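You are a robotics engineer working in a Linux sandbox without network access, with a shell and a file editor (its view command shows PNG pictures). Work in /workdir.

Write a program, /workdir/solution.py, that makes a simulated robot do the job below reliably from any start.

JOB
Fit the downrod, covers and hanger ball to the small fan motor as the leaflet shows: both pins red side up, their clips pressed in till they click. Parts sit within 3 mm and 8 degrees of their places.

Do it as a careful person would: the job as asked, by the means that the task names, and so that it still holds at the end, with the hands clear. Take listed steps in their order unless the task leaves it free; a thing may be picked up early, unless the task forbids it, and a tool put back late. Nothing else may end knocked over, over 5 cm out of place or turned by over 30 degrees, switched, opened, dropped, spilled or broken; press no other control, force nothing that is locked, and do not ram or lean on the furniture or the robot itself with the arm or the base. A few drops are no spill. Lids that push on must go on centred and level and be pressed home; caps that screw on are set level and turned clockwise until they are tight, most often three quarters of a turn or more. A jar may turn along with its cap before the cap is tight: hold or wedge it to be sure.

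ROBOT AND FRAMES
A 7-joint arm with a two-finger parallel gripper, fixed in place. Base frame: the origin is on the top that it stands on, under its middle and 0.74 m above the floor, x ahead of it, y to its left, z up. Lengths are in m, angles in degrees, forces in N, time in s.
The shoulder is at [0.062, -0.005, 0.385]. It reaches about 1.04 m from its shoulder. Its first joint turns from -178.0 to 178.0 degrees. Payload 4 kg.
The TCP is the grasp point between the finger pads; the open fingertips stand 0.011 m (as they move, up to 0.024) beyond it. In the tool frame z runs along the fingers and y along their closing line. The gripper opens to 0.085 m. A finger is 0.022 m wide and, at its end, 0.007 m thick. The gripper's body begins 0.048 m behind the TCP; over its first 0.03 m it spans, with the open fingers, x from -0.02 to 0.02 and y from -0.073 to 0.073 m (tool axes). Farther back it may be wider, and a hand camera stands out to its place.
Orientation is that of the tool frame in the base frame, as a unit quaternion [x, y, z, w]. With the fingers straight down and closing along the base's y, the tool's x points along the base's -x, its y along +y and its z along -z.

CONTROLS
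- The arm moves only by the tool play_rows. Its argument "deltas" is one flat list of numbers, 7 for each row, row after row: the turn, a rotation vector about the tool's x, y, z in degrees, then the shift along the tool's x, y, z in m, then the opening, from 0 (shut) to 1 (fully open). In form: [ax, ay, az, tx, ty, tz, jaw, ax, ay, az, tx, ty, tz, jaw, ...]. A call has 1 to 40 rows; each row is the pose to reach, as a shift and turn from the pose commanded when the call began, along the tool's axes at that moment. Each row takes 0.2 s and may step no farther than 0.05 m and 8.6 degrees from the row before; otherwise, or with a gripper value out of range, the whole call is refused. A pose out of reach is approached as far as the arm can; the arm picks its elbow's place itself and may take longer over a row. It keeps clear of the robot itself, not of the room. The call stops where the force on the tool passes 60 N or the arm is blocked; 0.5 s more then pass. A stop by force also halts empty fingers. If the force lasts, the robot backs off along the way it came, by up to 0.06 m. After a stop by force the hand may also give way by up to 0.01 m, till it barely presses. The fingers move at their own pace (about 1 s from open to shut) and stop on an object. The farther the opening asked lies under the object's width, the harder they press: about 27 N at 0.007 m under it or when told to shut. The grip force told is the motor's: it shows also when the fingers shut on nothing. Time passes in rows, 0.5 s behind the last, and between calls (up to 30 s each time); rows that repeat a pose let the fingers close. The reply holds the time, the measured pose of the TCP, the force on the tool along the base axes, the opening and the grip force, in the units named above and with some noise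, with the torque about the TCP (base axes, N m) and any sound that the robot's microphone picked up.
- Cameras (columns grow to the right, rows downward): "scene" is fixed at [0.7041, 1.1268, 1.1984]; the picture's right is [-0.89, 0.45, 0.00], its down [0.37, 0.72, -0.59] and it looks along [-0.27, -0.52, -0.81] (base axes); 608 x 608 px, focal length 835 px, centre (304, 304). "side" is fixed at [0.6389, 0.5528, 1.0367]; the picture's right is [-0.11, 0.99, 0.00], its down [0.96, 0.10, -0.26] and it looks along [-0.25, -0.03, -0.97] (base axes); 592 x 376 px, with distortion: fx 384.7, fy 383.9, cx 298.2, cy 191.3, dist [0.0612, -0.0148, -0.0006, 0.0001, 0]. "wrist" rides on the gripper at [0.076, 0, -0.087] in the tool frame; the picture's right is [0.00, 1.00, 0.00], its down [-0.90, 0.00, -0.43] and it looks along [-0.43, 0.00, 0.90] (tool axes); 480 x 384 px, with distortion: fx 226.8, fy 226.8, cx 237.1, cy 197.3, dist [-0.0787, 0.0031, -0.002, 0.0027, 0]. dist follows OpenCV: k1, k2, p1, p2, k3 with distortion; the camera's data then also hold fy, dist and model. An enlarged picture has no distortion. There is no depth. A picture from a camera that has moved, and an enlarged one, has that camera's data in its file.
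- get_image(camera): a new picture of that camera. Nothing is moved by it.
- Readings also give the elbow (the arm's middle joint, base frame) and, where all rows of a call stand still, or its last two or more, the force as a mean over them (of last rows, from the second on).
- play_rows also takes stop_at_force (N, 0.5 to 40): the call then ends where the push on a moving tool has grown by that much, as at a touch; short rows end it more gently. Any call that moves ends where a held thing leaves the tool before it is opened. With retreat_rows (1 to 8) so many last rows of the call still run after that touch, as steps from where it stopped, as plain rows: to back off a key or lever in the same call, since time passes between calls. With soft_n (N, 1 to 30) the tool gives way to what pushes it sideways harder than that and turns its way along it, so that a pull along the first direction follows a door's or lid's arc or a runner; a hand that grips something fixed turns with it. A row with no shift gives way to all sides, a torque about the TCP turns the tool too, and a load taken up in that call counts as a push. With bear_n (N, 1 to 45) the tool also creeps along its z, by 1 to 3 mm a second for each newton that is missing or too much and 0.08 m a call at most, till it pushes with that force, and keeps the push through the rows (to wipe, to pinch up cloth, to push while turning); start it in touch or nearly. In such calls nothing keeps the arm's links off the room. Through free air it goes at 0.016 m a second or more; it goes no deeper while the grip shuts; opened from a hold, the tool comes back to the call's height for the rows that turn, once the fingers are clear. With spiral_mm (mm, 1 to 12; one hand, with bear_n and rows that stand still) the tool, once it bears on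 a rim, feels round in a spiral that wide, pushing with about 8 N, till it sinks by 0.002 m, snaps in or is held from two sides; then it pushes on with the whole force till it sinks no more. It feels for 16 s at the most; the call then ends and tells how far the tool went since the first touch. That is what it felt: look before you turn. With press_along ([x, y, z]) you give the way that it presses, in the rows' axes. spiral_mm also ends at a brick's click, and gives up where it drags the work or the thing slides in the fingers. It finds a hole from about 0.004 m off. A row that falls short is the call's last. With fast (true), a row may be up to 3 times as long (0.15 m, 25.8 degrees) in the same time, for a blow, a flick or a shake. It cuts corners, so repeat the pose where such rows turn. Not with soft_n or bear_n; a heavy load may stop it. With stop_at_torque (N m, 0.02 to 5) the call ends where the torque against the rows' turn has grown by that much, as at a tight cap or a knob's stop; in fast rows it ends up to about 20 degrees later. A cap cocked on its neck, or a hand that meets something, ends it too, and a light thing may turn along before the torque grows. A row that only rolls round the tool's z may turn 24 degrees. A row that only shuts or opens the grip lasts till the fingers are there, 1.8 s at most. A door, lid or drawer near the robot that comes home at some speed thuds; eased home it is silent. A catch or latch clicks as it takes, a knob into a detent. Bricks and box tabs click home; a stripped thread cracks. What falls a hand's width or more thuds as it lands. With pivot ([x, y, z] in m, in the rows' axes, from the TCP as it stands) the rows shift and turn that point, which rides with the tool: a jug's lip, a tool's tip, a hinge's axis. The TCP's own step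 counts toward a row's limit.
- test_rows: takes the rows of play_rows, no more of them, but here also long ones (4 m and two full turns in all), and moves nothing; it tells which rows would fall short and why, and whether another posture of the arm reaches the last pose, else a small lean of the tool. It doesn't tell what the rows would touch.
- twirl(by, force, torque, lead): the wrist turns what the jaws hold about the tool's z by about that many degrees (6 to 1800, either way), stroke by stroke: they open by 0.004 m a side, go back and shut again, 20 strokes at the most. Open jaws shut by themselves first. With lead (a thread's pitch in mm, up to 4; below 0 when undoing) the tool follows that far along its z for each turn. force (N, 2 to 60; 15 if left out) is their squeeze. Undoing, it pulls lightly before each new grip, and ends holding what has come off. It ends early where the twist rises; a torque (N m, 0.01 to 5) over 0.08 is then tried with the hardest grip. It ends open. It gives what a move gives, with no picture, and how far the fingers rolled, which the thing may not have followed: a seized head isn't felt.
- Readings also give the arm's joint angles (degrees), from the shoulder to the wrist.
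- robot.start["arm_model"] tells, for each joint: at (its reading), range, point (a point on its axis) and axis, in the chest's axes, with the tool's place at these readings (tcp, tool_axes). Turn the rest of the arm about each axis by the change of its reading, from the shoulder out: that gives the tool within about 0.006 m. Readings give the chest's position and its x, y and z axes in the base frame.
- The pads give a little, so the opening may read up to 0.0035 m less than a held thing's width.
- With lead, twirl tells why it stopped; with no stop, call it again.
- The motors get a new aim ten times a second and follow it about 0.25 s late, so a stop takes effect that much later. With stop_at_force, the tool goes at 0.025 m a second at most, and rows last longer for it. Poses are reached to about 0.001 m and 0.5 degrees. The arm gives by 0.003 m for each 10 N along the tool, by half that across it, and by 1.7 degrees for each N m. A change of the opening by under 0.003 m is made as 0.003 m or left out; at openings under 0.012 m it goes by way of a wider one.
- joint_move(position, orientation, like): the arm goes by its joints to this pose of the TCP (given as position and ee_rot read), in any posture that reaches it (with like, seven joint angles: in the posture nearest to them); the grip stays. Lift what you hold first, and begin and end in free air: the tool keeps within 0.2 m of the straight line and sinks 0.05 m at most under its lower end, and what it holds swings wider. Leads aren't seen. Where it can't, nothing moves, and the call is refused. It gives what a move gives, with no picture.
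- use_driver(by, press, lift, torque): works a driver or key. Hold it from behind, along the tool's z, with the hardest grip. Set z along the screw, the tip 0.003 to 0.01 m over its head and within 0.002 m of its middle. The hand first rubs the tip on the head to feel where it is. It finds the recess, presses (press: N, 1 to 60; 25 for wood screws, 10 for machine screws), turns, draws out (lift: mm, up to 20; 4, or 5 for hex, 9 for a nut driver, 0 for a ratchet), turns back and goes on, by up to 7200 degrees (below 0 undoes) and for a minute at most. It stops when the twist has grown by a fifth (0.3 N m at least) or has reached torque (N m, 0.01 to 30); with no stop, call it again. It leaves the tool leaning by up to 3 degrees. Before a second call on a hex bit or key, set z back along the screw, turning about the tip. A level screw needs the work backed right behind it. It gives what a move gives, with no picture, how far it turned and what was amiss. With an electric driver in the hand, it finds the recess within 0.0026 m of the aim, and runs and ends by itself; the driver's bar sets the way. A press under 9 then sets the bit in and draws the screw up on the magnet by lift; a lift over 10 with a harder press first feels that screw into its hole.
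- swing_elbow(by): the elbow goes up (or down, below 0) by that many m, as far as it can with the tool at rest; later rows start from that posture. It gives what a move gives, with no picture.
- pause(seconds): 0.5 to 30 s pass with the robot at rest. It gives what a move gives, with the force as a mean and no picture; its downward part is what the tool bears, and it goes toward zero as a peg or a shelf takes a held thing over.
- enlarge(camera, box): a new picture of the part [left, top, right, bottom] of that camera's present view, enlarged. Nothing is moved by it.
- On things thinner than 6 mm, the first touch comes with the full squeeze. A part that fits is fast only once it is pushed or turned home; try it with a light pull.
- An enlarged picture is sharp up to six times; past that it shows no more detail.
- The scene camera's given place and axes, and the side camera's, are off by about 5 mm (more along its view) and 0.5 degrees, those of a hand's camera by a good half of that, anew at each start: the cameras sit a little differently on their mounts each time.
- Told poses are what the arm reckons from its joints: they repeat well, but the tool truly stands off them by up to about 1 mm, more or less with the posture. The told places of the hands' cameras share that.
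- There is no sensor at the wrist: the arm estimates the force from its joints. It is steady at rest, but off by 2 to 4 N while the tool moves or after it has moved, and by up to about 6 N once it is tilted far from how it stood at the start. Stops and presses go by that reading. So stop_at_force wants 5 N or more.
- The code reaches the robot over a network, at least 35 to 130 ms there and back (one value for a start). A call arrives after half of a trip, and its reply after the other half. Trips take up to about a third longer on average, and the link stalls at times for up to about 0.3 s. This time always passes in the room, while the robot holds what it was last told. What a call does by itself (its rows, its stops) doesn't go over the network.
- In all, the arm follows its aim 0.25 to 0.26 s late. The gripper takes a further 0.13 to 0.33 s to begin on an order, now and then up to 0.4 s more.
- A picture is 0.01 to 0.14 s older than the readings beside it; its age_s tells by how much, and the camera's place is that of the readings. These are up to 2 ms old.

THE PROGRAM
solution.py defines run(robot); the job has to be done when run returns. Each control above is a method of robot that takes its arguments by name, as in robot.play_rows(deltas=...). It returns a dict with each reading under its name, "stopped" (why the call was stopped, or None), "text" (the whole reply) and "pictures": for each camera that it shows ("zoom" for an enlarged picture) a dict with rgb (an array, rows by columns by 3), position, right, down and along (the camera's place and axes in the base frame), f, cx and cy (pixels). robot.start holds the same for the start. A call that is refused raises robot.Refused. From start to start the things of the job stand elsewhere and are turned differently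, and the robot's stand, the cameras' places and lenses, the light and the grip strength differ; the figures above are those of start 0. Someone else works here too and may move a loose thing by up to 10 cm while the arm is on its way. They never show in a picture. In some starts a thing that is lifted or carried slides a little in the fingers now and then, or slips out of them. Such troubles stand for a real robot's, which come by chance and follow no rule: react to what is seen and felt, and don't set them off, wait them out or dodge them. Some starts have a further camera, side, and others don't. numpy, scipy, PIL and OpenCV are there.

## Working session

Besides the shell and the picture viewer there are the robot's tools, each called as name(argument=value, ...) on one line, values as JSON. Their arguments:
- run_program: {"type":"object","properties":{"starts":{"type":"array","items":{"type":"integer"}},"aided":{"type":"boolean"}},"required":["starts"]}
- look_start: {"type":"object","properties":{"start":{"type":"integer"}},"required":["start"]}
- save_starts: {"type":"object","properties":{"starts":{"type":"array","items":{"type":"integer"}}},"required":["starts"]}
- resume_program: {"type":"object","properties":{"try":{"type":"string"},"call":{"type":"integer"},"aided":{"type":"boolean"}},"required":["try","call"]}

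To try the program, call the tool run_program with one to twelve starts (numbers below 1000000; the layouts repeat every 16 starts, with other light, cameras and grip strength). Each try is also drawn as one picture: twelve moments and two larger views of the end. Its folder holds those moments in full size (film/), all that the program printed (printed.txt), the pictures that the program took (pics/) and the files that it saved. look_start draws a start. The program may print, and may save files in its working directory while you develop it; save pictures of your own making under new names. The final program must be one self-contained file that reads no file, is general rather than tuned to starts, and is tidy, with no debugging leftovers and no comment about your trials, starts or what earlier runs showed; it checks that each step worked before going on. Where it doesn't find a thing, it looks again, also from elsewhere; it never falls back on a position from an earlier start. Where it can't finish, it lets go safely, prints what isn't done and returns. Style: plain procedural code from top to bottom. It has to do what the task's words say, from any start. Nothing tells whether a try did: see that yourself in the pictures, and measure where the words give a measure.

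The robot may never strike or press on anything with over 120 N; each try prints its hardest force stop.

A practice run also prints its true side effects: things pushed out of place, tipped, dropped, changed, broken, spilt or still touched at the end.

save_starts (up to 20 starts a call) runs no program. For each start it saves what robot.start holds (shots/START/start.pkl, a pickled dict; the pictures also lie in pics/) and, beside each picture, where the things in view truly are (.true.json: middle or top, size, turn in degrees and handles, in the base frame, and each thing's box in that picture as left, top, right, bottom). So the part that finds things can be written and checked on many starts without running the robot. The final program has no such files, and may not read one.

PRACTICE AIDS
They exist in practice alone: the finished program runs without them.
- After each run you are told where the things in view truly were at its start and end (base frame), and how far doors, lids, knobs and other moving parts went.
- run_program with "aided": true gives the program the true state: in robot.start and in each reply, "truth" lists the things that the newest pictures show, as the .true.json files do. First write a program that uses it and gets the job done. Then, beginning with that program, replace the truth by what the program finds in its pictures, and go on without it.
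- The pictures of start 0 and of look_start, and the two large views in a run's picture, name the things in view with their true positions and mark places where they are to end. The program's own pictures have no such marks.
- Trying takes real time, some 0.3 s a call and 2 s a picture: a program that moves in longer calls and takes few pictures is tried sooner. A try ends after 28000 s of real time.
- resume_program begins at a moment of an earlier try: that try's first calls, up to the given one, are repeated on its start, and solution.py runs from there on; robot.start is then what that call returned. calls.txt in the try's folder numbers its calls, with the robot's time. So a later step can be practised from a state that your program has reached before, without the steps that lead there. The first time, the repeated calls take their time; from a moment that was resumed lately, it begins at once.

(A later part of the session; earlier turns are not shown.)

```bash
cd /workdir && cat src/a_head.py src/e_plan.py
```

```text
"""Fits the downrod, pins, clips, covers and hanger ball to the fan motor.

Lengths are in mm, angles in degrees, poses are 4 x 4 matrices in the base frame.
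The kit frame has its origin on the table under the motor's axis, x along the
coupling's cross hole towards the downrod's holder and y towards the leaflet.
Parts are measured by fitting their outlines to the edges in enlarged pictures.
"""
from contextlib import suppress
from functools import cache
from itertools import islice, product

import cv2
import numpy as np
from scipy.linalg import block_diag
from scipy.spatial.transform import Rotation

X, Y, Z = np.eye(3)
FULL_OPENING = 85.0
BOARD_TOP = 9.0
ROD_HOLDER = (175, 65)
CLIP_BLOCKS = ((-145, -112), (-205, -112))
ROD_LENGTH = 152.0
LOWER_HOLE = 107.0     # height of the coupling's cross hole
BALL_HOLE = 32.0       # height of the ball's cross hole over its foot
SLEEVE = 16.0          # outer radius of the coupling and of the ball's neck
PIN_LENGTH = 43.2      # from the head to the tip
PIN_HOLE = 36.55       # from the head to the hole for the clip
WIRE = 1.4
LOOP_TOP = np.array([0, 3.3, 39.6])   # where the fingertips bear on a clip
OVER_LOOSE_PARTS = 105.0

rig = {}      # the robot, its last reading, the pose last commanded, the cameras' corrections
things = {}   # what has been found, by name


class Trouble(Exception):
    """A step did not work."""


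class Impasse(Trouble):
    """Trying the step again would not help."""


# ---------------------------------------------------------------- poses

def unit(v):
    return v / np.maximum(np.linalg.norm(v, axis=-1, keepdims=True), 1e-9)


def shift(x, y=None, z=None):
    T = np.eye(4)
    T[:3, 3] = x if y is None else (x, y, z)
    return T


def turn(axis, degrees=1.0):
    T = np.eye(4)
    T[:3, :3] = cv2.Rodrigues(np.radians(degrees) * np.asarray(axis, float))[0]
    return T


def inverse(T):
    return np.linalg.inv(T)


def carry(T, points):
    return np.asarray(points, float) @ T[:3, :3].T + T[:3, 3]


def turn_vector(T):
    return Rotation.from_matrix(T[:3, :3]).as_rotvec(degrees=True)


def turned_about(T, point, rotation):
    return shift(point) @ rotation @ shift(-np.asarray(point)) @ T


def angle_between(a, b):
    return float(np.degrees(np.arccos(np.clip(unit(a) @ unit(b), -1, 1))))


def aligning(a, b):
    """The least turn that brings direction a onto b."""
    return turn(unit(np.cross(a, b)), angle_between(a, b))


def heading(v):
    return float(np.degrees(np.arctan2(v[1], v[0])))


def wrapped(degrees, period=360.0):
    return (degrees + period / 2) % period - period / 2


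def apart(A, B):
    """Distance and angle between two poses."""
    D = inverse(A) @ B
    return float(np.linalg.norm(D[:3, 3])), float(np.linalg.norm(turn_vector(D)))


def hand_turn(azimuth, lean=0.0):
    """Fingers down with the camera towards the azimuth; the hand leans that way too, or away if lean < 0."""
    return turn(Z, azimuth) @ turn(Y, lean) @ turn(X, 180)


# ---------------------------------------------------------------- choosing grips

# How a part may rest on a level top, as turns about its y: first as it is needed, then ever farther from that.
TILTS = dict(rod=(0, 90), pin=(-6.6, 90), clip=(0, 90, -90), cover=(0, 96.5), ring=(0,), canopy=(0, 51, 180), ball=(0, 103, 180))


def kind(name):
    return name.split()[-1]


def grounded(part, T):
    """The part turned as T turns it, with its middle over the origin and its lowest point level with that."""
    middle = carry(T, SHAPES[part]["bound"][0])
    return shift(-middle[0], -middle[1], -carry(T, SHAPES[part]["skin"])[:, 2].min()) @ T


def rests(part):
    return [grounded(part, turn(Y, tilt)) for tilt in TILTS[part]]


def grip(rotation, point, across, depth, width, opening, cost=0.0, makeshift=False):
    """A way to hold a part: the point, in the part's frame, lies so far across the pads and so deep between them.

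    A makeshift grip only serves to bring the part to a better place."""
    pinch = np.array([across, 0, fingertip(width) - depth])
    return dict(T=shift(point) @ rotation @ shift(-pinch), pinch=pinch, width=width, opening=opening, cost=cost,
                makeshift=makeshift, tight=False)


def present_grip(name):
    """The grip in which the held part is seen to be."""
    return dict(things[name]["way"], T=inverse(things[name]["T"]), slack=1.0)


def pin_grips():
    """By two sides of the head, the pads ending flush with it; by the head's ends, over the shank; or by the shank."""
    ways = []
    for roll, side in product((0, 90, 180, 270), (1, -1)):
        for lean, depth, skew in product((-45, -35, -25, -12, 0, 10, 18, 25, 35, 50), (3, 1.5, 0, -1.5), (0, -25, 25)):
            flush = 11 - (5 - depth * np.sin(np.radians(lean))) / np.cos(np.radians(lean))
            ways.append(grip(turn(X, roll) @ hand_turn(90 - 90 * side + skew, side * lean), (5.5, 0, 0), -side * flush * (lean >= 0),
                             depth, (14 if roll % 180 else 12) + abs(skew) / 11, 24 + abs(skew) / 8,
                             abs(lean) / 4 - 4 * depth + 5 * abs(skew), skew != 0))
        for lean, across in product((0, 15, 25, 35, 45, 55, 65), (-9, -6, -1, 1, 6, 9)):
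            ways.append(grip(turn(X, roll + (90 - lean if roll % 180 else lean)) @ hand_turn(90 * side), (5.5, 0, 0), across,
                             -4.3 if lean == 45 else -3.7, 11, 22, 20 + abs(lean - 40) / 2 + abs(across), True))
        for lean, low in product((-35, -45, -55), (-2.5, -1.5)):
            ways.append(grip(turn(X, roll) @ hand_turn(90 - 90 * side, side * lean), carry(turn(X, roll), (-21, 0, low)),
                             -11 * side, 0, 6, 20, 60 + low))
    for roll, side, lean, along, depth in product(range(0, 360, 15), (1, -1), (-40, -20, 0, 20, 40), (-14, -22, -32), (3, 1.2)):
        ways.append(grip(turn(X, roll) @ hand_turn(90 - 90 * side, side * lean), (along, 0, 0), 8 * side * np.sign(lean),
                         depth, 6, 16, 130 + abs(lean) / 2 - along - 5 * depth, True))
    return ways


def clip_grips():
    """By the faces of the loop, with a corner of the pads, from the side to which it bulges."""
    ways = []
    for side, lean, y, z in product((1, -1), (0, 12, 25, 32, 40), (-6, -2, 1, 2.5, 3.5, 4.5, 5.5), (27, 29, 31, 32.5, 34)):
        way = grip(hand_turn(90 * side, side * lean), (0, y, z), -11 * side, 0, WIRE, 13)
        across, _, along = carry(inverse(way["T"]), SHAPES["clip"]["lines"][:, :3]).T
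        ways.append(dict(way, cost=40 - np.sum((np.abs(across) < 11) & (along < fingertip(WIRE)))))
    return ways


def fingertip_presses():
    """Ways to set the fingertips astride the top of a clip's loop, which then can't slip aside."""
    return [grip(hand_turn(90 + 90 * side, side * lean), LOOP_TOP, -across * side, 0, 9, 9, lean + across + 6 * (side < 0))
            for lean, across, side in product((0, 5, 9, 14), (0, 4, 7), (1, -1))]


@cache
def grips(part):
    """The ways to hold a part, the best first. Tight ones, for want of room, open less and go nearer to things."""
    around, steep, across = range(0, 360, 15), (-55, -45, -35, 35, 45), (-115, -90, -65, 65, 90, 115)
    if part == "rod":
        ways = [grip(hand_turn(a, lean), (0, 0, 136), 0, 12, 21.3, 40, abs(lean) + abs(wrapped(a, 180)) / 3)
                for a in around for lean in (0, -12, -24)]
        ways += [grip(hand_turn(a, lean), (0, 0, 128), 0, 1.5, 21.3, 36, 90) for a in range(0, 360, 5) for lean in steep]
        ways += [grip(hand_turn(a, lean), (0, 0, 76), 0, 3, 21.3, 36, 150, True) for a in range(0, 360, 10) for lean in across]
    elif part == "ball":
        ways = [grip(hand_turn(a, lean), (0, 0, 41), 0, 11, 32, 50, abs(lean)) for a in around for lean in (0, -12, -24)]
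        ways += [grip(hand_turn(a, lean), (0, 0, 39), 0, 6, 32, 50, 40 + abs(lean)) for a in around for lean in steep]
        ways += [grip(hand_turn(a, lean), (0, 0, 17), 0, 4, 45.5, 64, 200, True) for a in around for lean in (-135, -145, 135, 145)]
        ways += [grip(hand_turn(a, lean), (0, 0, 33), 0, 5, 32, 50, 150, True) for a in around for lean in across]
    elif part == "cover":
        ways = [grip(hand_turn(a, lean), (0, 0, 74.5), -4, 8, 36, 56, abs(lean + 42)) for a in around for lean in (-42, -50)]
        ways += [grip(hand_turn(a, lean), (0, 0, 75), 0, 5, 36, 56, 150, True) for a in around for lean in across]
    elif part == "ring":
        ways = [grip(hand_turn(a, lean), (0, 0, 2), -10.5, 0.5, 58, 76, abs(lean + 44)) for a in around for lean in (-44, -52)]
    elif part == "canopy":
        ways = [grip(turn(Z, a) @ turn(Y, 16) @ hand_turn(side, lean), carry(turn(Z, a), (56.5, 0, 45)), 0, 7, 3.8, 20, abs(lean))
                for a in around for side in (90, 270) for lean in (0, -15)]
    elif part == "clip":
        ways = clip_grips()
    else:
        ways = pin_grips()
    ways += [dict(way, opening=way["width"] + 6, cost=way["cost"] + 250, tight=True) for way in ways if part != "clip"]
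    return sorted(ways, key=lambda way: way["cost"])


def floor_distance(part, T):
    """How far a part at T is off the board and the table; below zero, how deep it is in them."""
    points = carry(inverse(kit()) @ T, SHAPES[part]["skin"])
    return float(min(SHAPES["board"]["distance"](points).min(), points[:, 2].min()))


def hand_room(T, width, without):
    return clearance(carry(T, hand_shape(width)["skin"]), without)


def points_down(T):
    return T[2, 2] < -0.45


def above(T, height):
    """The tool's pose from which it comes down on T in the plane of its pads."""
    return shift(height * unit(Z - T[2, 1] * T[:3, 1])) @ T


def awkwardness(T):
    found = postures(T, rig["joints"])
    return min((abs(q[2]) + 0.15 * abs(q[4]) + 0.15 * abs(q[6]) + 2 * max(0, 25 - q[3]) + np.abs(beyond_range(q, 15)).sum()
                for q in found), default=np.inf)


def cost_of_taking(name, way, pose, margin=0.0):
    """How awkward it is for the open hand to come down on the part at this pose; infinite if it can't."""
    T = pose @ way["T"]
    if not (points_down(T) and in_reach(T, 6 + 3 * margin) and in_reach(above(T, 45), 6 + 3 * margin)):
        return np.inf
    gap, margin = floor_distance(kind(name), pose), margin - 0.6 * way["tight"]
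    T = shift(0, 0, -gap * (abs(gap) < 2.5)) @ T   # a part that seems all but to touch the floor does
    clear = (min(hand_room(T, w, [name]) for w in (way["width"], way["opening"])) > 1.0 + margin
             and hand_room(T, way["opening"], [name, "board", "table"]) > 2.5 + margin
             and all(hand_room(above(T, h), way["opening"], [name]) > 4 + 3 * min(margin, 0) for h in (15, 30, 50, 80, 120, 170)))
    return way["cost"] + max(awkwardness(T), awkwardness(above(T, 45))) if clear else np.inf


def cheapest(options, cost, tries):
    """The first few options whose cost is finite, as pairs of cost and option, the cheapest first."""
    rated = ((c, option) for option in options if np.isfinite(c := cost(option)))
    return sorted(islice(rated, tries), key=lambda pair: pair[0])


def cost_of_fitting(name, way, goal, known):
    """How awkward it is to bring the part through the goal's poses with this grip; infinite if it can't be done."""
    tools, slack = [pose @ way["T"] for pose in goal["poses"]], way.get("slack", 0.0)
    key = tuple(np.round(tools[0].ravel(), 2))
    if key not in known:
        clear = not way["makeshift"] and all(points_down(T) and in_reach(T, 6 - 3 * slack) for T in tools)
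        clear = clear and all(hand_room(T, way["width"], [name]) > 0.6 - slack for T in tools)
        clear = clear and hand_room(tools[0], way["width"] + 3.5, [name]) > -0.7 - slack
        known[key] = max(awkwardness(T) for T in tools) if clear else np.inf
    return goal["cost"] + known[key]


def is_vacant(name, T):
    """Whether nothing else is known to be where this part would be."""
    column = carry(T, SHAPES[kind(name)]["bound"][0]) + np.outer(range(-8, 9, 4), Z)
    return clearance(column, [name, "board", "table", "holders"]) > 2


def holder_poses(name):
    """The poses that the part would have in the kit's holders for it, as far as these are empty."""
    poses = dict(rod=[shift(*ROD_HOLDER, BOARD_TOP) @ turn(Z, 25)], clip=[shift(x, y - 2.4, 13.7) for x, y in CLIP_BLOCKS])
    return [kit() @ T for T in poses.get(kind(name), []) if is_vacant(name, kit() @ T)]


def free_spots(name):
    """Open places on the board, in easy reach, the roomiest first."""
    spots = []
    for x, y in product(range(-320, 321, 20), range(-140, 81, 20)):
        spot = carry(kit(), [x, y, BOARD_TOP])
        room = clearance(spot[None] + [0, 0, 12], [name, "board", "table"])
        far = np.linalg.norm((spot - rig["arm"]["points"][0])[:2]) / rig["arm"]["span"]
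        if room > things[name]["shape"]["bound"][1] + 8:
            way_there = np.linalg.norm(spot - pose_of(name)[:3, 3])
            spots.append((min(room, 90) - 300 * max(0, abs(far - 0.72) - 0.1) - 0.05 * way_there, spot))
    apart_spots = []
    for _, spot in sorted(spots, key=lambda pair: -pair[0]):
        if all(np.linalg.norm(spot - other) > 55 for other in apart_spots):
            apart_spots.append(spot)
    return apart_spots


def places(name, rest):
    """For each spot, the poses in which the part may be laid down so. An upright rod or clip goes into its holder."""
    if kind(name) == "clip" and rest[2, 2] > 0.999:
        return [[T, turned_about(T, carry(T, [0, 2.4, 0]), turn(Z, 180))] for T in holder_poses(name)]
    spots = [T[:3, 3] for T in holder_poses(name) if rest[2, 2] > 0.999] + free_spots(name)[:8]
    return [[shift(spot) @ turn(Z, yaw) @ rest for yaw in range(0, 360, 20)] for spot in spots]


def clears_floor(part, rest, way):
    T = rest @ way["T"]
    return points_down(T) and (part == "clip" or carry(T, hand_shape(way["opening"])["skin"])[:, 2].min() > 0.4)


def plan_taking(name, goals, relay=True):
    """A grip and the goal that it leads to; or, failing that, a grip and a place to lay the part down first.

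    A held part keeps its grip. Returns None if there is no plan."""
    part, pose, ways, known = kind(name), pose_of(name), grips(kind(name)), {}

    def best_goal(way):
        return min(((cost_of_fitting(name, way, goal, known), goal) for goal in goals), key=lambda pair: pair[0])

    def taking(at, rest, tries):
        """The grips that can take the part at a pose and then fit it or, given a rest, lay it down so."""
        in_hand = at is pose and things[name]["held"]

        def cost(way):
            if not points_down(at @ way["T"]) or rest is not None and not clears_floor(part, rest, way):
                return np.inf
            onward = best_goal(way)[0] if rest is None else 0.0
            return onward if in_hand or np.isinf(onward) else onward + cost_of_taking(name, way, at)
        return cheapest([present_grip(name)] if in_hand else ways, cost, tries)

    for _, way in taking(pose, None, 24):
        return way, best_goal(way)[1], None
    if not relay or not any(np.isfinite(best_goal(way)[0]) for way in ways):
        return None
    upright, *fallen = rests(part)[:1 if part in ("rod", "clip") else 2]
    steps = [(upright, None), (grounded(part, pose), upright)]
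    for rest, next_rest in steps + [step for T in fallen for step in ((T, upright), (grounded(part, pose), T))]:
        firsts = taking(pose, rest, 40)
        for poses in places(name, rest) if firsts else []:
            plans = []
            for place in poses:
                for cost, (first, way) in cheapest(firsts, lambda f: cost_of_taking(name, f[1], place, -0.8), 1):
                    plans += [(first + cost + onward, way, place) for onward, _ in taking(place, next_rest, 1)]
            if plans:
                _, way, place = min(plans, key=lambda plan: plan[0])
                return way, None, place
    return None
```

```bash
cd /workdir && cat src/d_arm.py
```

```text
# ---------------------------------------------------------------- the arm's postures and clearance

def chain(joints):
    """The tool's pose, and each joint's point and axis, at these joint angles."""
    arm, T = rig["arm"], np.eye(4)
    points, axes = [], []
    for point, axis, change in zip(arm["points"], arm["axes"], joints - arm["at"]):
        points.append(carry(T, point))
        axes.append(T[:3, :3] @ axis)
        step = turn(axis, change)
        step[:3, 3] = point - step[:3, :3] @ point
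        T = T @ step
    return T @ arm["tool"], np.array(points), np.array(axes)


def beyond_range(joints, margin):
    low, high = rig["arm"]["range"].T
    return joints - np.clip(joints, low + margin, high - margin)


def settle(goal, joints, limits=1.0):
    """Joint angles near the given ones that reach the goal, elbow up and off the joints' ends; None if there are none."""
    for _ in range(40):
        T, points, axes = chain(joints)
        miss = np.r_[T[:3, 3] - goal[:3, 3], 5 * turn_vector(T @ inverse(goal))]
        over = beyond_range(joints, np.array([25, 3, 25, 6, 25, 10, 25]))
        J = np.vstack([np.radians(np.cross(axes, T[:3, 3] - points)).T, 5 * axes.T,
                       0.02 * np.eye(7)[2], 0.1 * limits * np.diag(over != 0), 0.03 * np.eye(7)])
        step = np.linalg.lstsq(J, -np.r_[miss, 0.02 * joints[2], 0.1 * limits * over, np.zeros(7)], rcond=None)[0]
        joints = joints + step * min(1.0, 20 / (np.abs(step).max() + 1e-9))
        if np.abs(step).max() < 0.3:
            break
    return joints if np.linalg.norm(miss) < 4 and not (limits and beyond_range(joints, 2.5).any()) else None


def stretch(T):
    """How far the wrist is from the shoulder with the tool at T."""
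    return float(np.linalg.norm(carry(T, rig["arm"]["wrist"]) - rig["arm"]["points"][1]))


def in_reach(T, spare=6.0):
    return 0.37 * rig["arm"]["span"] < stretch(T) < rig["arm"]["span"] - spare


def postures(goal, near):
    """The postures that reach the goal, the easiest first."""
    if not in_reach(goal, 2.0):
        return []
    outward = heading(carry(goal, rig["arm"]["wrist"]) - rig["arm"]["points"][0])
    plain = settle(goal, np.array([outward, 40, 0, 80, 5, 50, wrapped(heading(goal[:3, 0]) - outward)]), limits=0)
    if plain is None:
        return []
    found = []
    for seed in (wrapped(plain), wrapped(plain * [1, 1, 1, 1, 1, -1, 1] + [0, 0, 0, 0, 180, 0, 180])):
        others = [seed - 360 * np.sign(seed[k]) * np.eye(7)[k] for k in (4, 6) if abs(seed[k]) > 150]
        found += [q for q in (settle(goal, s) for s in [seed] + others) if q is not None and arm_clearance(q) > 0]
    return sorted(found, key=lambda q: 2 * abs(q[2]) + 0.4 * abs(q[4]) + 0.6 * np.abs(q - near).max())


def kit():
    return things["board"]["T"]


def room_clearance(points):
    """How far points of the kit frame are from the leaflet, the wiring boxes beside the board and the wall."""
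    x, y, z = points.T
    leaflet = np.max([np.abs(x) - 265, z - 270, 0.87 * (140 - y) + 0.5 * z], axis=0)
    return np.min([leaflet, np.max([405 - x, 40 - y, z - 45], axis=0), 470 - y], axis=0)


def clearance(points, without=()):
    """The least distance from these points to what stands on the table."""
    if "motor" not in things:
        return float(points[:, 2].min() - 240)
    least = min(room_clearance(carry(inverse(kit()), points)).min(), STAND["distance"](points).min())
    if "table" not in without:
        least = min(least, points[:, 2].min())
    for name, thing in things.items():
        if name not in without and not thing["held"] and not thing.get("lost"):
            middle, radius = thing["shape"]["bound"]
            near = points[np.linalg.norm(points - carry(thing["T"], middle), axis=1) < radius + max(least, 0)]
            if len(near):
                least = min(least, thing["shape"]["distance"](carry(inverse(thing["T"]), near)).min())
    return float(least)


def links(joints, count):
    """Points along the middle of the upper arm, the forearm and the wrist."""
    T, points, _ = chain(joints)
    corners = [points[1], points[3], points[5], carry(T, [0, 0, -180])]
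    return np.vstack([np.linspace(a, b, count) for a, b in zip(corners, corners[1:])])


def arm_clearance(joints):
    return clearance(links(joints, 6)) - 50


def hand_points(width):
    """Points all over the hand and what it holds, in the tool frame."""
    load = [carry(t["T"], t["shape"]["skin"]) for t in things.values() if t["held"]]
    return np.vstack([hand_shape(width)["skin"]] + load)


# ---------------------------------------------------------------- moving

def take_reading(reply):
    T = shift(1000 * np.asarray(reply["position"]))
    T[:3, :3] = Rotation.from_quat(reply["ee_rot"]).as_matrix()
    rig.update(tool=T, width=1000 * reply["width"], joints=np.array(reply["joint angles"], float),
               force=np.array(reply["force"], float), still=False)
    rig["heard"] = rig.get("heard", "") + str(reply.get("heard") or "")
    return reply


def set_up(robot):
    start, model = robot.start, robot.start["arm_model"]
    things.clear()
    rig.clear()
    take_reading(start)
    chest = shift(1000 * np.asarray(start["chest position"]))
    chest[:3, :3] = np.transpose(start["chest axes"])
    tool = shift(1000 * np.asarray(model["tcp"]))
    tool[:3, :3] = Rotation.from_matrix(np.transpose(model["tool_axes"])).as_matrix()
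    tool = chest @ tool
    points = carry(chest, 1000 * np.asarray(model["point"]))
    rig["arm"] = dict(points=points, axes=unit(np.asarray(model["axis"]) @ chest[:3, :3].T), tool=tool,
                      at=np.array(model["at"]), range=np.array(model["range"], float), wrist=carry(inverse(tool), points[5]),
                      span=np.linalg.norm(points[3] - points[1]) + np.linalg.norm(points[5] - points[3]))
    rig["arm"]["range"][1, 0] = -6.0   # farther back the upper arm comes near the pole
    rig.update(robot=robot, aim=tool.copy(), opening=FULL_OPENING, drift=np.eye(4), still=True,
               cameras=start["pictures"], mount=inverse(tool) @ camera_pose(start["pictures"]["wrist"]),
               lens=dict(wrist=estimate(np.eye(4), [3, 3, 4, 0.3, 0.3, 0.3]),
                         scene=estimate(np.eye(4), [5, 5, 10, 0.5, 0.5, 0.5])))


def held():
    return next((name for name, thing in things.items() if thing["held"]), None)


def check_grip(reply):
    """Notices when the held part is no longer between the fingers."""
    name = held()
    if name and ("left the tool" in str(reply["stopped"]) or rig["width"] < max(0.5, things[name]["gripped"] - 4)):
        things[name].update(T=rig["tool"] @ things[name]["T"], held=False, lost=True)
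        raise Trouble(f"the {name} slipped out of the fingers")


def steps_through(poses, pace):
    """Steps of pace mm that lead from the first pose straight through the others."""
    steps = []
    for last, goal in zip(poses, poses[1:]):
        D = inverse(last) @ goal
        count = int(max(np.linalg.norm(D[:3, 3]) / pace, np.linalg.norm(turn_vector(D)) / min(7.0, 2 * pace))) + 1
        steps += [last @ shift(D[:3, 3] * k / count) @ turn(turn_vector(D), k / count) for k in range(1, count + 1)]
    return steps


def rows_of(poses):
    offsets = [inverse(rig["aim"]) @ T for T in poses]
    return [float(v) for D in offsets for v in (*turn_vector(D), *D[:3, 3] / 1000, rig["opening"] / FULL_OPENING)]


def glide(*goals, pace=25.0, dwell=0, **how):
    """Moves in straight lines through the goals. Returns why the move stopped early, or None."""
    steps = steps_through([rig["aim"], *goals], pace) + [goals[-1]] * dwell
    for first in range(0, len(steps), 40):
        poses = steps[first:first + 40]
        reply = take_reading(rig["robot"].play_rows(deltas=rows_of(poses), **how))
        distance, angle = apart(rig["tool"], poses[-1])
        stopped = reply["stopped"] or ("it fell short" if distance > 20 or angle > 6 else None)
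        rig["aim"] = (rig["tool"] if stopped or "bear_n" in how else poses[-1]).copy()
        check_grip(reply)
        if stopped:
            return stopped
    return None


def set_jaws(opening):
    """Orders an opening for the empty hand and waits for the fingers."""
    before, rig["opening"] = rig["width"], opening
    if abs(before - opening) > 1:
        glide(rig["aim"])
    for _ in range(3):
        if opening > before + 2 and abs(rig["width"] - opening) > 1.5:
            glide(rig["aim"], dwell=2)


def raised(T, height):
    """T lifted by so much, and drawn in or pushed out as far as the arm's reach asks."""
    T = shift(0, 0, height) @ T
    outward = unit((carry(T, rig["arm"]["wrist"]) - rig["arm"]["points"][1]) * [1, 1, 0])
    for _ in range(20 if height else 0):
        if not in_reach(T):
            T = shift(outward * (5 if stretch(T) < 0.6 * rig["arm"]["span"] else -5)) @ T
    return T


def joint_path(first, last, step):
    return np.linspace(first, last, int(np.abs(last - first).max() / step) + 4)


def swing_is_clear(first, last, points):
    """Whether turning all joints evenly from one posture to the other keeps clear and near the straight line."""
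    path = joint_path(first, last, 3)
    poses = [chain(q)[0] for q in path]
    track = np.array([T[:3, 3] for T in poses])
    line = np.linspace(track[0], track[-1], 20)
    if np.linalg.norm(track[:, None] - line, axis=2).min(axis=1).max() > 170:
        return False
    if track[:, 2].min() < min(track[0, 2], track[-1, 2]) - 40:
        return False
    if np.ptp(track[:, :2], axis=0).max() > 80 and min(carry(T, points)[:, 2].min() for T in poses) < OVER_LOOSE_PARTS:
        return False
    arm_room = min(0.0, arm_clearance(first) - 1)
    for T, q in zip(poses, path):
        from_ends = min(sum(apart(T, end)) for end in (poses[0], poses[-1]))
        if clearance(carry(T, points)) < min(18, 8 + from_ends / 5) or arm_clearance(q) < arm_room:
            return False
    return True


def climb(T, joints, level, points):
    """Poses from T up to this level, the hand getting more upright if it has to, and the last posture; None if barred."""
    height = level - T[2, 3]
    if height <= 0:
        return [T], joints
    room, erect = min(3.0, clearance(carry(T, points)) - 0.5), turn_vector(aligning(T[:3, 2], -Z))
    for share in (0, 0.4, 0.8):
        poses = [T, raised(T, min(40.0, 0.4 * height)), raised(turned_about(T, T[:3, 3], turn(erect, share)), height)]
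        end = settle_near(poses[-1], joints)
        if end is not None and not beyond_range(end, 2).any() and all(
                clearance(carry(step, points)) > room for step in steps_through(poses, 15)):
            return poses, end
    return None


def routes(goal):
    """Ways to the goal: the poses to rise through, the postures to swing through and the poses to come down through."""
    points, ends, climbs = hand_points(rig["width"]), postures(goal, rig["joints"]), {}
    for rank, hops in sorted(product(range(len(ends)), (1, 2, 3)), key=lambda pair: 1.5 * pair[0] + pair[1]):
        for level in (0, *range(130, 431, 30)):
            for T, joints in (rig["aim"], rig["joints"]), (goal, ends[rank]):
                if (level, *joints) not in climbs:
                    climbs[level, *joints] = climb(T, joints, level, points)
            up, down = climbs[level, *rig["joints"]], climbs[level, *ends[rank]]
            stops = np.linspace(up[1], down[1], hops + 1) if up and down else []
            if len(stops) and all(swing_is_clear(p, q, points) for p, q in zip(stops, stops[1:])):
                yield up[0][1:], [(chain(q)[0], q) for q in stops[1:-1]] + [(down[0][-1], down[1])], down[0][-2::-1]
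                break


def settle_near(goal, joints):
    """The posture in which a short straight move from these joint angles ends."""
    for _ in range(14):
        T, points, axes = chain(joints)
        miss, over = np.r_[T[:3, 3] - goal[:3, 3], 5 * turn_vector(T @ inverse(goal))], beyond_range(joints, 4)
        J = np.vstack([np.radians(np.cross(axes, T[:3, 3] - points)).T, 5 * axes.T, np.diag(over != 0), 0.3 * np.eye(7)])
        step = np.linalg.lstsq(J, -np.r_[miss, over, np.zeros(7)], rcond=None)[0]
        joints = joints + step * min(1.0, 12 / (np.abs(step).max() + 1e-9))
    return joints if np.linalg.norm(miss) < 5 else None


def swing(T, joints):
    """Turns the joints to this pose and posture; if that is refused, goes by rows or in halves. Returns whether the arm could."""
    robot = rig["robot"]
    try:
        reply = take_reading(robot.joint_move(position=(T[:3, 3] / 1000).tolist(), like=joints.tolist(),
                                              orientation=Rotation.from_matrix(T[:3, :3]).as_quat().tolist()))
        rig["aim"] = T.copy() if apart(rig["tool"], T)[0] < 5 else rig["tool"].copy()
        check_grip(reply)
        stopped = reply["stopped"]
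    except robot.Refused:
        poses = [chain(q)[0] for q in joint_path(rig["joints"], joints, 12)[1:-1]] + [T]
        if "fall short" in robot.test_rows(deltas=rows_of(poses))["text"]:
            half, before = (joints - rig["joints"]) / 2, rig["joints"]
            if np.abs(half).max() < 30 or not swing(chain(before + half)[0], before + half):
                return False
            return np.abs(before + half - rig["joints"]).max() < 25 and swing(T, joints)
        stopped = glide(*poses)
    rig["drift"] = np.eye(4)
    if stopped:
        raise Trouble("the arm was stopped on its way")
    return True


def stand_tall():
    """Lifts the hand high and turns it upright. Returns whether that changed anything."""
    points = hand_points(rig["width"])
    up = climb(rig["aim"], rig["joints"], 350, points)
    if up is None:
        return False
    top = up[0][-1]
    upright = raised(turned_about(top, top[:3, 3], aligning(top[:3, 2], -Z)), 20)
    if sum(apart(upright, rig["aim"])) < 30 or any(clearance(carry(T, points)) < 15 for T in steps_through([top, upright], 15)):
        return False
    glide(*up[0][1:], upright)
    return True


def travel(goal):
    """Goes to the goal over everything that stands on the table; where there is no way, from higher up."""
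    for _ in range(6):
        start = rig["aim"]
        for up, hops, down in routes(goal):
            if up:
                glide(*up)
            if all(swing(T, joints) for T, joints in hops):
                if down:
                    glide(*down)
                if apart(goal, rig["tool"])[0] < 6:
                    return
            if rig["aim"] is not start:
                break
        else:
            if not stand_tall():
                break
    raise Trouble("the arm found no clear way")


# ---------------------------------------------------------------- taking pictures

def come_to_rest():
    if not rig["still"]:
        check_grip(take_reading(rig["robot"].pause(seconds=0.6)))
        rig["still"] = True


def snapshot(camera):
    come_to_rest()
    return make_view(rig["robot"].get_image(camera=camera)["pictures"][camera], camera)


def enlargement(camera, box):
    come_to_rest()
    return rig["robot"].enlarge(camera=camera, box=[int(v) for v in np.round(box)])["pictures"]["zoom"]


def close_up(camera, point, size):
    """An enlarged view that takes in about size mm around a point."""
    come_to_rest()
    whole = rig["cameras"][camera]
    told = rig["tool"] @ rig["mount"] if camera == "wrist" else camera_pose(whole)
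    local = carry(inverse(told @ rig["lens"][camera]["T"]), point)
    flat = np.clip(local[:2] / max(local[2], 1.0), -1.3, 1.3)
    bend = whole["dist"][0] if whole.get("dist") is not None else 0.0
    frame = np.array(whole["rgb"].shape[1::-1], float)
    half = frame / 2 * np.clip(size * whole["f"] / max(local[2], 1.0) / frame[1], 1 / 6, 0.9)
    middle = np.clip(whole["f"] * flat * (1 + bend * flat @ flat) + [whole["cx"], whole["cy"]], half, frame - half)
    view = make_view(enlargement(camera, np.r_[middle - half, middle + half]), camera)
    if camera == "wrist":
        rig["tool"] = view["tool"].copy()
    return view


def mosaic():
    """One sharp view of all that the wrist camera sees beyond the fingers, put together from four enlargements."""
    frame = np.tile(rig["cameras"]["wrist"]["rgb"].shape[1::-1], 2)
    pictures = [enlargement("wrist", frame * [u, v, u + 0.37, v + 0.37]) for u in (0.15, 0.48) for v in (0, 0.33)]
    f = pictures[0]["f"]
    starts = np.array([(-p["cx"] * f / p["f"], -p["cy"] * f / p["f"]) for p in pictures])
    ends = starts + [frame[:2] * f / p["f"] for p in pictures]
    corner = np.sort(starts, axis=0)[1]
    size = tuple((np.sort(ends, axis=0)[-2] - corner).astype(int).tolist())
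    total, weights = 0.0, 0.0
    for picture, start in zip(pictures, starts):
        k, rgb = f / picture["f"], np.ascontiguousarray(picture["rgb"])
        into = np.c_[k * np.eye(2), start - corner + (k - 1) / 2]
        ramps = [np.minimum(np.arange(n), np.arange(n)[::-1]).clip(0, 25) ** 2 + 1.0 for n in rgb.shape[:2]]
        weight = cv2.warpAffine(np.outer(*ramps).astype(np.float32), into, size)[..., None] + 1e-6
        total = total + weight * cv2.warpAffine(rgb, into, size, borderMode=cv2.BORDER_REPLICATE)
        weights = weights + weight
    return make_view(dict(pictures[0], rgb=total / weights + 0.5, cx=-corner[0], cy=-corner[1]), "wrist")


def looking_at(point, azimuth, lean, distance):
    """The tool's pose that puts the point in the middle of the wrist picture."""
    return shift(point) @ hand_turn(azimuth, lean) @ shift(-carry(rig["mount"], [0, 0, distance]))


def can_stand(T, room, width=None, without=()):
    points = carry(T, hand_points(rig["width"] if width is None else width))
    return in_reach(T) and clearance(points, without) > room and bool(postures(T, rig["joints"]))


def look_from(point, azimuth, lean, distance):
    """Brings the wrist camera to look at the point, as nearly from the given side as the arm and the room allow."""
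    options = [(abs(a) / 3 + abs(b) + c / 3, a, b, c) for a in range(-180, 180, 15)
               for b in range(-50, 41, 10) for c in (0, 30, 70, 120, 180) if abs(lean + b) <= 56]
    poses = (looking_at(point, azimuth + a, lean + b, distance + c) for _, a, b, c in sorted(options))
    for T in islice((T for T in poses if can_stand(T, 22)), 0, 60, 20):
        with suppress(Trouble):
            return travel(T)
    raise Trouble("the camera can't be brought there")
```

```bash
cd /workdir && cat src/b_shapes2.py t/clip1.py t/resume.py t/full.py t/p9.py dev.py
```

```text
def motor_shape():
    return turned_shape(
        [(0, 9), (90, 9), (105, 30), (105, 52), (98, 66), (80, 76), (50, 81), (28, 82), (28, 84), (16, 84),
         (16, 123), (13.7, 123), (11.2, 120), (11.2, 91), (0, 91)], rims=(8, 10, 11, 12), flanks=(9,), pitch=1.2,
        marks=[both_sides(rectangle(16.5, 26.5, -1.5, 1.5, 84.2, 0.5)), cross_hole(16, 3.35, LOWER_HOLE)])


def board_shape():
    lines = np.vstack([rectangle(-360, 360, -190, 130, z, 7) for z in (0, BOARD_TOP)])
    return block_shape([(-360, 360, -190, 130, -20, BOARD_TOP)], lines, pitch=50)


def holders_shape():
    """The rod's holder, the ball's peg, the clips' blocks and the two pin rests, in the kit frame."""
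    x, y = ROD_HOLDER
    blocks = [(x - a, x + a, y - b, y + b, BOARD_TOP, 33) for a, b in ((19, 7), (17, 12), (12, 17), (7, 19))]
    blocks += [(x - 12, x + 12, y - 12, y + 12, BOARD_TOP, 24) for x, y in CLIP_BLOCKS]
    blocks.append((267, 283, 47, 63, BOARD_TOP, 30))
    for y in (-42, -124):
        blocks += [(159, 171, y - 9, y + 9, BOARD_TOP, 25), (191, 199, y - 4, y + 4, BOARD_TOP, 17)]
    return block_shape(blocks, pitch=20)


def rod_shape():
    line = [stroke([(10.75, y, 24), (10.75, y, 128)], 2.5) for y in (-0.8, 0.8)]
    return turned_shape([(8.4, 0), (10.65, 0), (10.65, ROD_LENGTH - 0.4), (10.4, ROD_LENGTH), (8.4, ROD_LENGTH)],
                        rims=(1, 3, 4), flanks=(1,),
                        marks=[both_sides(np.vstack(line)), cross_hole(10.65, 3.35, 16), cross_hole(10.65, 3.35, 136)])


def cover_shape():
    return turned_shape([(41, 0), (43.2, 0), (41.2, 8), (40.2, 18), (39.2, 35), (37.2, 52), (32.7, 62), (18, 62), (18, 79.5),
                         (13.55, 88), (11.6, 88), (11.6, 62), (14, 58), (30, 58), (35, 35)],
                        rims=(1, 6, 9, 10), flanks=(1, 2, 3, 4, 5, 7, 8))


def ring_shape():
    return turned_shape([(20.5, 0), (29, 0), (29, 10), (20.5, 10), (18.7, 8), (18.7, 2)],
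                        rims=(0, 1, 2, 3, 4, 5), flanks=(1,), pitch=1.0)


def canopy_shape():
    return turned_shape([(19, 0), (27.05, 0), (27.05, 13), (39.5, 20), (51, 30), (56.4, 41), (60.15, 52), (58.7, 52), (53, 41),
                         (47, 31.5), (37, 22.5), (26, 15), (24, 3), (19, 2)], rims=(1, 6, 13), flanks=(1, 2, 3, 4, 5))


def ball_shape():
    return turned_shape([(11.2, 0), (16.7, 0), (21, 8), (23.1, 18.8), (16, 18.8), (16, 50.2), (15, 51.2), (6.9, 51.2),
                         (6.9, 48), (11.2, 48)], rims=(3, 6, 7), flanks=(1, 2, 4), pitch=1.2,
                        marks=[both_sides(rectangle(8.1, 14.3, -1.6, 1.6, 51.4, 0.5)), cross_hole(16, 3.3, BALL_HOLE)])


def pin_shape():
    """Origin where the shank leaves the head; the shank runs along -x and the red face looks along z."""
    shank = turned_shape([(0, -PIN_LENGTH), (1.3, -PIN_LENGTH), (3, -39.4), (3, 0), (0, 0)], rims=(1,), flanks=(1, 2), pitch=0.8)
    axis, a = turn(Y, 90), np.linspace(0, 2 * np.pi, 25)
    hole = stroke(np.c_[1.62 * np.cos(a) - PIN_HOLE, 1.62 * np.sin(a), np.sqrt(9 - (1.62 * np.sin(a)) ** 2)], 9)
    head = block_shape([(0, 11, -6, 6, -7, 7)], pitch=6)
    corners = np.array([(x, y, z) for x in (0.27, 10.7) for y in (-5.75, 5.75) for z in (-6.75, 6.75)])
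    edges = [stroke([corners[i], corners[i + k]], 0.8)[1:-1] for k in (1, 2, 4) for i in range(8) if not i & k]
    lines = [moved(axis, shank["lines"][::3]), hole, moved(turn(X, 180), hole), *edges,
             rectangle(0.78, 10.2, -5.25, 5.25, 7.1, 0.6)]
    return dict(lines=np.vstack(lines), flanks=shank["flanks"], axis=axis, bound=(np.array([-16.0, 0, 0]), 29.0),
                solid=lambda points: head["solid"](points) | shank["solid"](points @ axis[:3, :3]),
                distance=lambda points: np.minimum(head["distance"](points), shank["distance"](points @ axis[:3, :3])),
                skin=np.vstack([head["skin"], carry(axis, shank["skin"][::3])]))


def clip_shape():
    """Origin at the tip of the straight leg; the loop stands along z and bulges along y."""
    course = [(0, 0), (0, 24.3), (-1.2, 27.5), (-3, 30.2), (-3.4, 33.8), (-2.8, 37.5), (0, 39.8), (3.6, 40.6), (6.9, 39.5),
              (9.4, 37), (9.8, 34), (8.8, 29.3), (6.9, 24), (1.8, 14.4), (2.2, 12.8), (4.5, 10), (4.2, 6.5), (7.2, 0)]
    wire = stroke([(0, y, z) for y, z in course], 0.6)
    return dict(block_shape([(-0.7, 0.7, -4, 10.5, 0, 41.3)], wire), wire=True, solid=lambda points: points[..., 0] > np.inf)


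SHAPES = dict(motor=motor_shape(), board=board_shape(), holders=holders_shape(), rod=rod_shape(), cover=cover_shape(),
              ring=ring_shape(), canopy=canopy_shape(), ball=ball_shape(), pin=pin_shape(), clip=clip_shape())
STAND = block_shape([(-85, 140, -140, 240, 0, 115), (-90, -5, 135, 220, 100, 1200)], pitch=500)   # the robot's plate and pole

# Colours, points that have them, and the way that these must face to be seen, if any.
PAINT = dict(
    rod=[("white", circle(5, z, 4)[:, :3], None) for z in (50, 120)], cover=[("white", circle(26, 45, 10)[:, :3], None)],
    ring=[("brass", circle(24, 6, 10)[:, :3], None)], canopy=[("white", circle(44, 26, 10)[:, :3], None)],
    ball=[("black", circle(14, 25, 10)[:, :3], None), ("red", np.array([(x, 0, 51.4) for x in (-12, -10, 10, 12)]), Z)], clip=[],
    pin=[("grey", np.outer(range(-32, -2, 6), X), None), ("other", carry(shift(-20, 0, 0) @ turn(Y, 90), circle(11, 0, 10)[:, :3]), None)] + [
        ("grey" if roll else "red", carry(turn(X, roll), circle(2, 6.5, 4)[:, :3] + 5.5 * X), turn(X, roll)[:3, 2])
        for roll in (0, 90, 180, 270)])
def true_clips():
    r = rig['robot'].get_image(camera='wrist'); r2 = rig['robot'].get_image(camera='scene')
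    for t in r.get('truth', []) + r2.get('truth', []):
        if any(k in t['name'] for k in ('clip', 'pin', 'motor')):
            c = carry(inverse(kit()), 1000 * np.array(t['centre']))
            if np.hypot(*c[:2]) < 60: log('TRUE', t['name'], c, 'yaw %.1f' % wrapped(t['yaw'] - heading(kit()[:3, 0])), 'tilt', t.get('tilt'))
_wrap('let_go', lambda *a: true_clips())
_wrap('press_from_above', lambda *a: true_clips())
_announce('press_from_above')
def run(robot):
    restore(robot, *open('/workdir/resume.txt').read().split()[:1], int(open('/workdir/resume.txt').read().split()[1]))
    try: fit_part('lower clip'); true_clips()
    except Exception:
        log(traceback.format_exc()); print(traceback.format_exc()[-400:])
def run(robot):
    restore(robot, *open('/workdir/resume.txt').read().split()[:1], int(open('/workdir/resume.txt').read().split()[1]))
    try:
        for name in SEATS:
            if name not in rig.get('done', []): fit_part(name)
    except Exception:
        log(traceback.format_exc()); print(traceback.format_exc()[-400:])
_run = run
def run(robot):
    try: _run(Traced(robot))
    except Exception:
        log(traceback.format_exc()); print(traceback.format_exc()[-400:])
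    log('END real', int(time.time() - _t0))
# fingertip press ways and rolled pin plans in all layouts
from dev import *
import sys
for n in range(16):
    world(n); out=[]
    for k in [k for k in things if k[:3] in ('pin','cli')]: del things[k]
    for name in SEATS:
        things[name]=estimate(seat_of(name),[1]*6,SHAPES[kind(name)])
        if kind(name)=='clip':
            goal,known=goals_for(name,30)[0],{}
            r=cheapest(fingertip_presses(),lambda w:cost_of_fitting(name,w,goal,known),6)[:1]
            out.append('%s %s'%(name,[('%.0f'%c,pt(w['T'])) for c,w in r]))
    print(n,*out)
import json,numpy as np,cv2
from PIL import Image
def load(path):
    c=json.load(open(path[:-4]+'.json')); c={k:(np.array(v) if isinstance(v,list) else v) for k,v in c.items()}
    c['rgb']=np.array(Image.open(path).convert('RGB')); return c
def pr(c,P):
    d=np.array(P)-c['position']; z=d@c['along']
    return np.stack([c['f']*(d@c['right'])/z+c['cx']-.5,c['f']*(d@c['down'])/z+c['cy']-.5],-1)
def rect(c,O,ex,ey,xr,yr,res=0.1,grid=5,shift=(0,0)):
    """rectified picture on a plane, mm grid"""
    xs=np.arange(xr[0],xr[1],res); ys=np.arange(yr[1],yr[0],-res)
    X,Y=np.meshgrid(xs,ys); P=np.array(O)+(X[...,None]*np.array(ex)+Y[...,None]*np.array(ey))/1000
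    uv=(pr(c,P)+shift).astype(np.float32); im=cv2.remap(c['rgb'],uv[...,0],uv[...,1],cv2.INTER_CUBIC)
    ov=im.copy()
    for x in range(int(np.ceil(xr[0]/grid))*grid,int(xr[1]),grid):
        u=int(round((x-xr[0])/res)); cv2.line(ov,(u,0),(u,len(ys)),(0,255,255),1); 
    for y in range(int(np.ceil(yr[0]/grid))*grid,int(yr[1]),grid):
        v=int(round((yr[1]-y)/res)); cv2.line(ov,(0,v),(len(xs),v),(0,255,255),1)
    im=cv2.addWeighted(im,.75,ov,.25,0)
    for x in range(int(np.ceil(xr[0]/grid))*grid,int(xr[1]),grid): cv2.putText(im,str(x),(int((x-xr[0])/res)+1,10),0,.35,(255,0,255))
    for y in range(int(np.ceil(yr[0]/grid))*grid,int(yr[1]),grid): cv2.putText(im,str(y),(0,int((yr[1]-y)/res)-1),0,.35,(255,0,255))
    return im
def tile(ims,cols,out):
    h=max(i.shape[0] for i in ims);w=max(i.shape[1] for i in ims)
    W=np.zeros((h*((len(ims)+cols-1)//cols),w*cols,3),np.uint8)
    for k,i in enumerate(ims): W[(k//cols)*h:(k//cols)*h+i.shape[0],(k%cols)*w:(k%cols)*w+i.shape[1]]=i
    Image.fromarray(W).save(out)
import pickle,core
from core import *
np.set_printoptions(precision=2,suppress=True,linewidth=200)
def lenses(): return dict(wrist=estimate(np.eye(4),[3,3,4,.3,.3,.3]),scene=estimate(np.eye(4),[5,5,10,.5,.5,.5]))
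def view(run,n,lens=None):
    d=pickle.load(open(f'runs/{run}/view{n:03d}.pkl','rb')); p=d['picture']; p['rgb']=cv2.imdecode(p['rgb'],1)
    if lens is None:
        lens=lenses()
        for k in lens: lens[k]['T']=d['lens'][k]
    if 'arm' not in rig: set_up(types.SimpleNamespace(start=pickle.load(open('shots/0/start.pkl','rb'))))
    if 'arm' in d: rig['arm']=d['arm']
    rig['joints']=d['joints'] if 'joints' in d else (postures(d['tool'],np.zeros(7)) or [np.zeros(7)])[0]
    rig.update(tool=d['tool'],width=d['width'],mount=d['mount'],lens=lens,drift=d.get('drift',np.eye(4)))
    v=make_view(p,d['camera']); v.update(id=n,things=d['things'],truth=d['truth'],call=d['call'],reading=d['tool']); return v
def draw(v,bodies=(),scale=1,others=(),text='',crop=None):
    im=cv2.resize(v['rgb'],None,fx=scale,fy=scale,interpolation=cv2.INTER_CUBIC if scale>1 else cv2.INTER_AREA)
    for b in bodies:
        P,T=outline(v,b,[o for o in others if o is not b])
        for u in (project(v,carry(placed(b,v),P))+.5)*scale-.5: im[min(int(round(u[1])),im.shape[0]-1),min(int(round(u[0])),im.shape[1]-1)]=(255,0,255)
    if crop: im=np.ascontiguousarray(im[int(crop[1]*scale):int(crop[3]*scale),int(crop[0]*scale):int(crop[2]*scale)])
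    cv2.putText(im,f"{v.get('id','')} {text}",(2,12),0,.45,(0,255,255)); return im
def pt(T): return '%s %s'%(np.round(T[:3,3],2),np.round(Rotation.from_matrix(T[:3,:3]).as_euler('ZYX',degrees=True),2))
from scipy.spatial import cKDTree
from scipy.optimize import least_squares
def refine(pairs,unknowns,par,rebuild,reaches=(6,4,3,2),others=(),psig=2.0):
    """joint fit of poses and shape parameters; rebuild(par) resets the bodies' shapes"""
    keys=list(par); p00=np.array([par[k] for k in keys],float)
    for reach in reaches:
        rebuild(par); obs=[]; pairs=[(v,b) for v,b in pairs if len(outline(v,b,[o for o in others if o is not b])[0])>3]
        for v,b in pairs:
            P,T=outline(v,b,[o for o in others if o is not b]); px,n=pixels_and_normals(v,b,P,T); o,c=nearest_edges(v,px,n,reach)
            obs.append((P,T,px+o[:,None]*n,n,np.sqrt(c)))
        T0=[u['T'].copy() for u in unknowns]; last=[None]
        def res(x):
            if last[0] is None or np.any(last[0]!=x[:len(keys)]):
                par.update(zip(keys,x)); rebuild(par); last[0]=x[:len(keys)].copy()
            out=[(x[:len(keys)]-p00)/psig]
            for i,u in enumerate(unknowns):
                d=x[len(keys)+6*i:][:6]; u['T']=T0[i]@shift(d[:3])@turn(d[3:]); E=inverse(u['prior'])@u['T']; out.append(np.r_[E[:3,3],turn_vector(E)]/u['spread'])
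            for (v,b),(P,T,t,n,c) in zip(pairs,obs):
                Q,U=edges_from(b['shape'],carry(inverse(placed(b,v)),eye_pose(v)[:3,3]))
                j=cKDTree(np.c_[Q,3*U]).query(np.c_[P,3*T])[1]
                Q=Q[j]+U[j]*np.sum((P-Q[j])*U[j],1)[:,None]
                r=np.sum((project(v,carry(placed(b,v),Q))-t)*n,1); s=0.4*reach
                out.append(c*r/np.sqrt(1+(r/s)**2))
            return np.concatenate(out)
        x=np.r_[[par[k] for k in keys],np.zeros(6*len(unknowns))]
        for it in range(3):
            r=res(x); J=np.array([(res(x+0.004*e)-r)/0.004 for e in np.eye(len(x))]).T
            d=np.linalg.lstsq(J,-r,rcond=None)[0]
            x=min((x+a*d for a in (0,.1,.3,.6,1)),key=lambda y:np.sum(res(y)**2))
        res(x)
    print({k:round(float(v),2) for k,v in par.items()},np.array([support(v,b,others) for v,b in pairs]))

import types,glob
def truth_of(n):
    tr={}
    for f in sorted(glob.glob(f'shots/{n}/pics/*.true.json')):
        for t in json.load(open(f))['things']: tr[(t['name'],tuple(t['centre']))]=t
    return list(tr.values())
def true_things(tr):
    out={}
    rod=[t for t in tr if 'short' in t['name']][0]
    K=shift(rod['centre'][0]*1000,rod['centre'][1]*1000,0)@turn(Z,rod['yaw']-25)@shift(-175,-65,0)
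    for n in ('motor','board','holders'): out[n]=estimate(K,[1,1,.4,.05,.05,.3],SHAPES[n])
    k=0
    for t in tr:
        n=t['name'].split()[-1].replace('downrod','rod'); T=shift(np.array(t['centre'])*1000)@turn(Z,t['yaw'])
        if n=='pin':
            k+=1; R=turn(Y,-t['tilt']) if t['tilt']<60 else turn(Y,-5)@turn(X,90)
            out['pin %d'%k]=estimate(T@R@shift(16,0,0),[1]*6,SHAPES['pin'])
        elif n in ('rod','cover','ring','canopy','ball'):
            if t['tilt']>2: T=shift(T[:3,3])@turn(K[:3,0],t['tilt'])
            out[n]=estimate(T@shift(0,0,-SHAPES[n]['bound'][0][2]),[1]*6,SHAPES[n])
    for i,(x,y) in enumerate(CLIP_BLOCKS): out['clip %d'%(i+1)]=estimate(K@shift(x,y-3.5,13.2)@turn(X,1.),[1]*6,SHAPES['clip'])
    return out
def world(n):
    st=pickle.load(open(f'shots/{n}/start.pkl','rb')); set_up(types.SimpleNamespace(start=st)); things.update(true_things(truth_of(n))); return st
def state(run,n):
    s=pickle.load(open(f'runs/{run}/state{n:03d}.pkl','rb')); rig.clear(); things.clear(); rig.update(s['rig'])
    for k,t in s['things'].items(): things[k]=dict(t,shape=SHAPES[k.split()[-1]])
```

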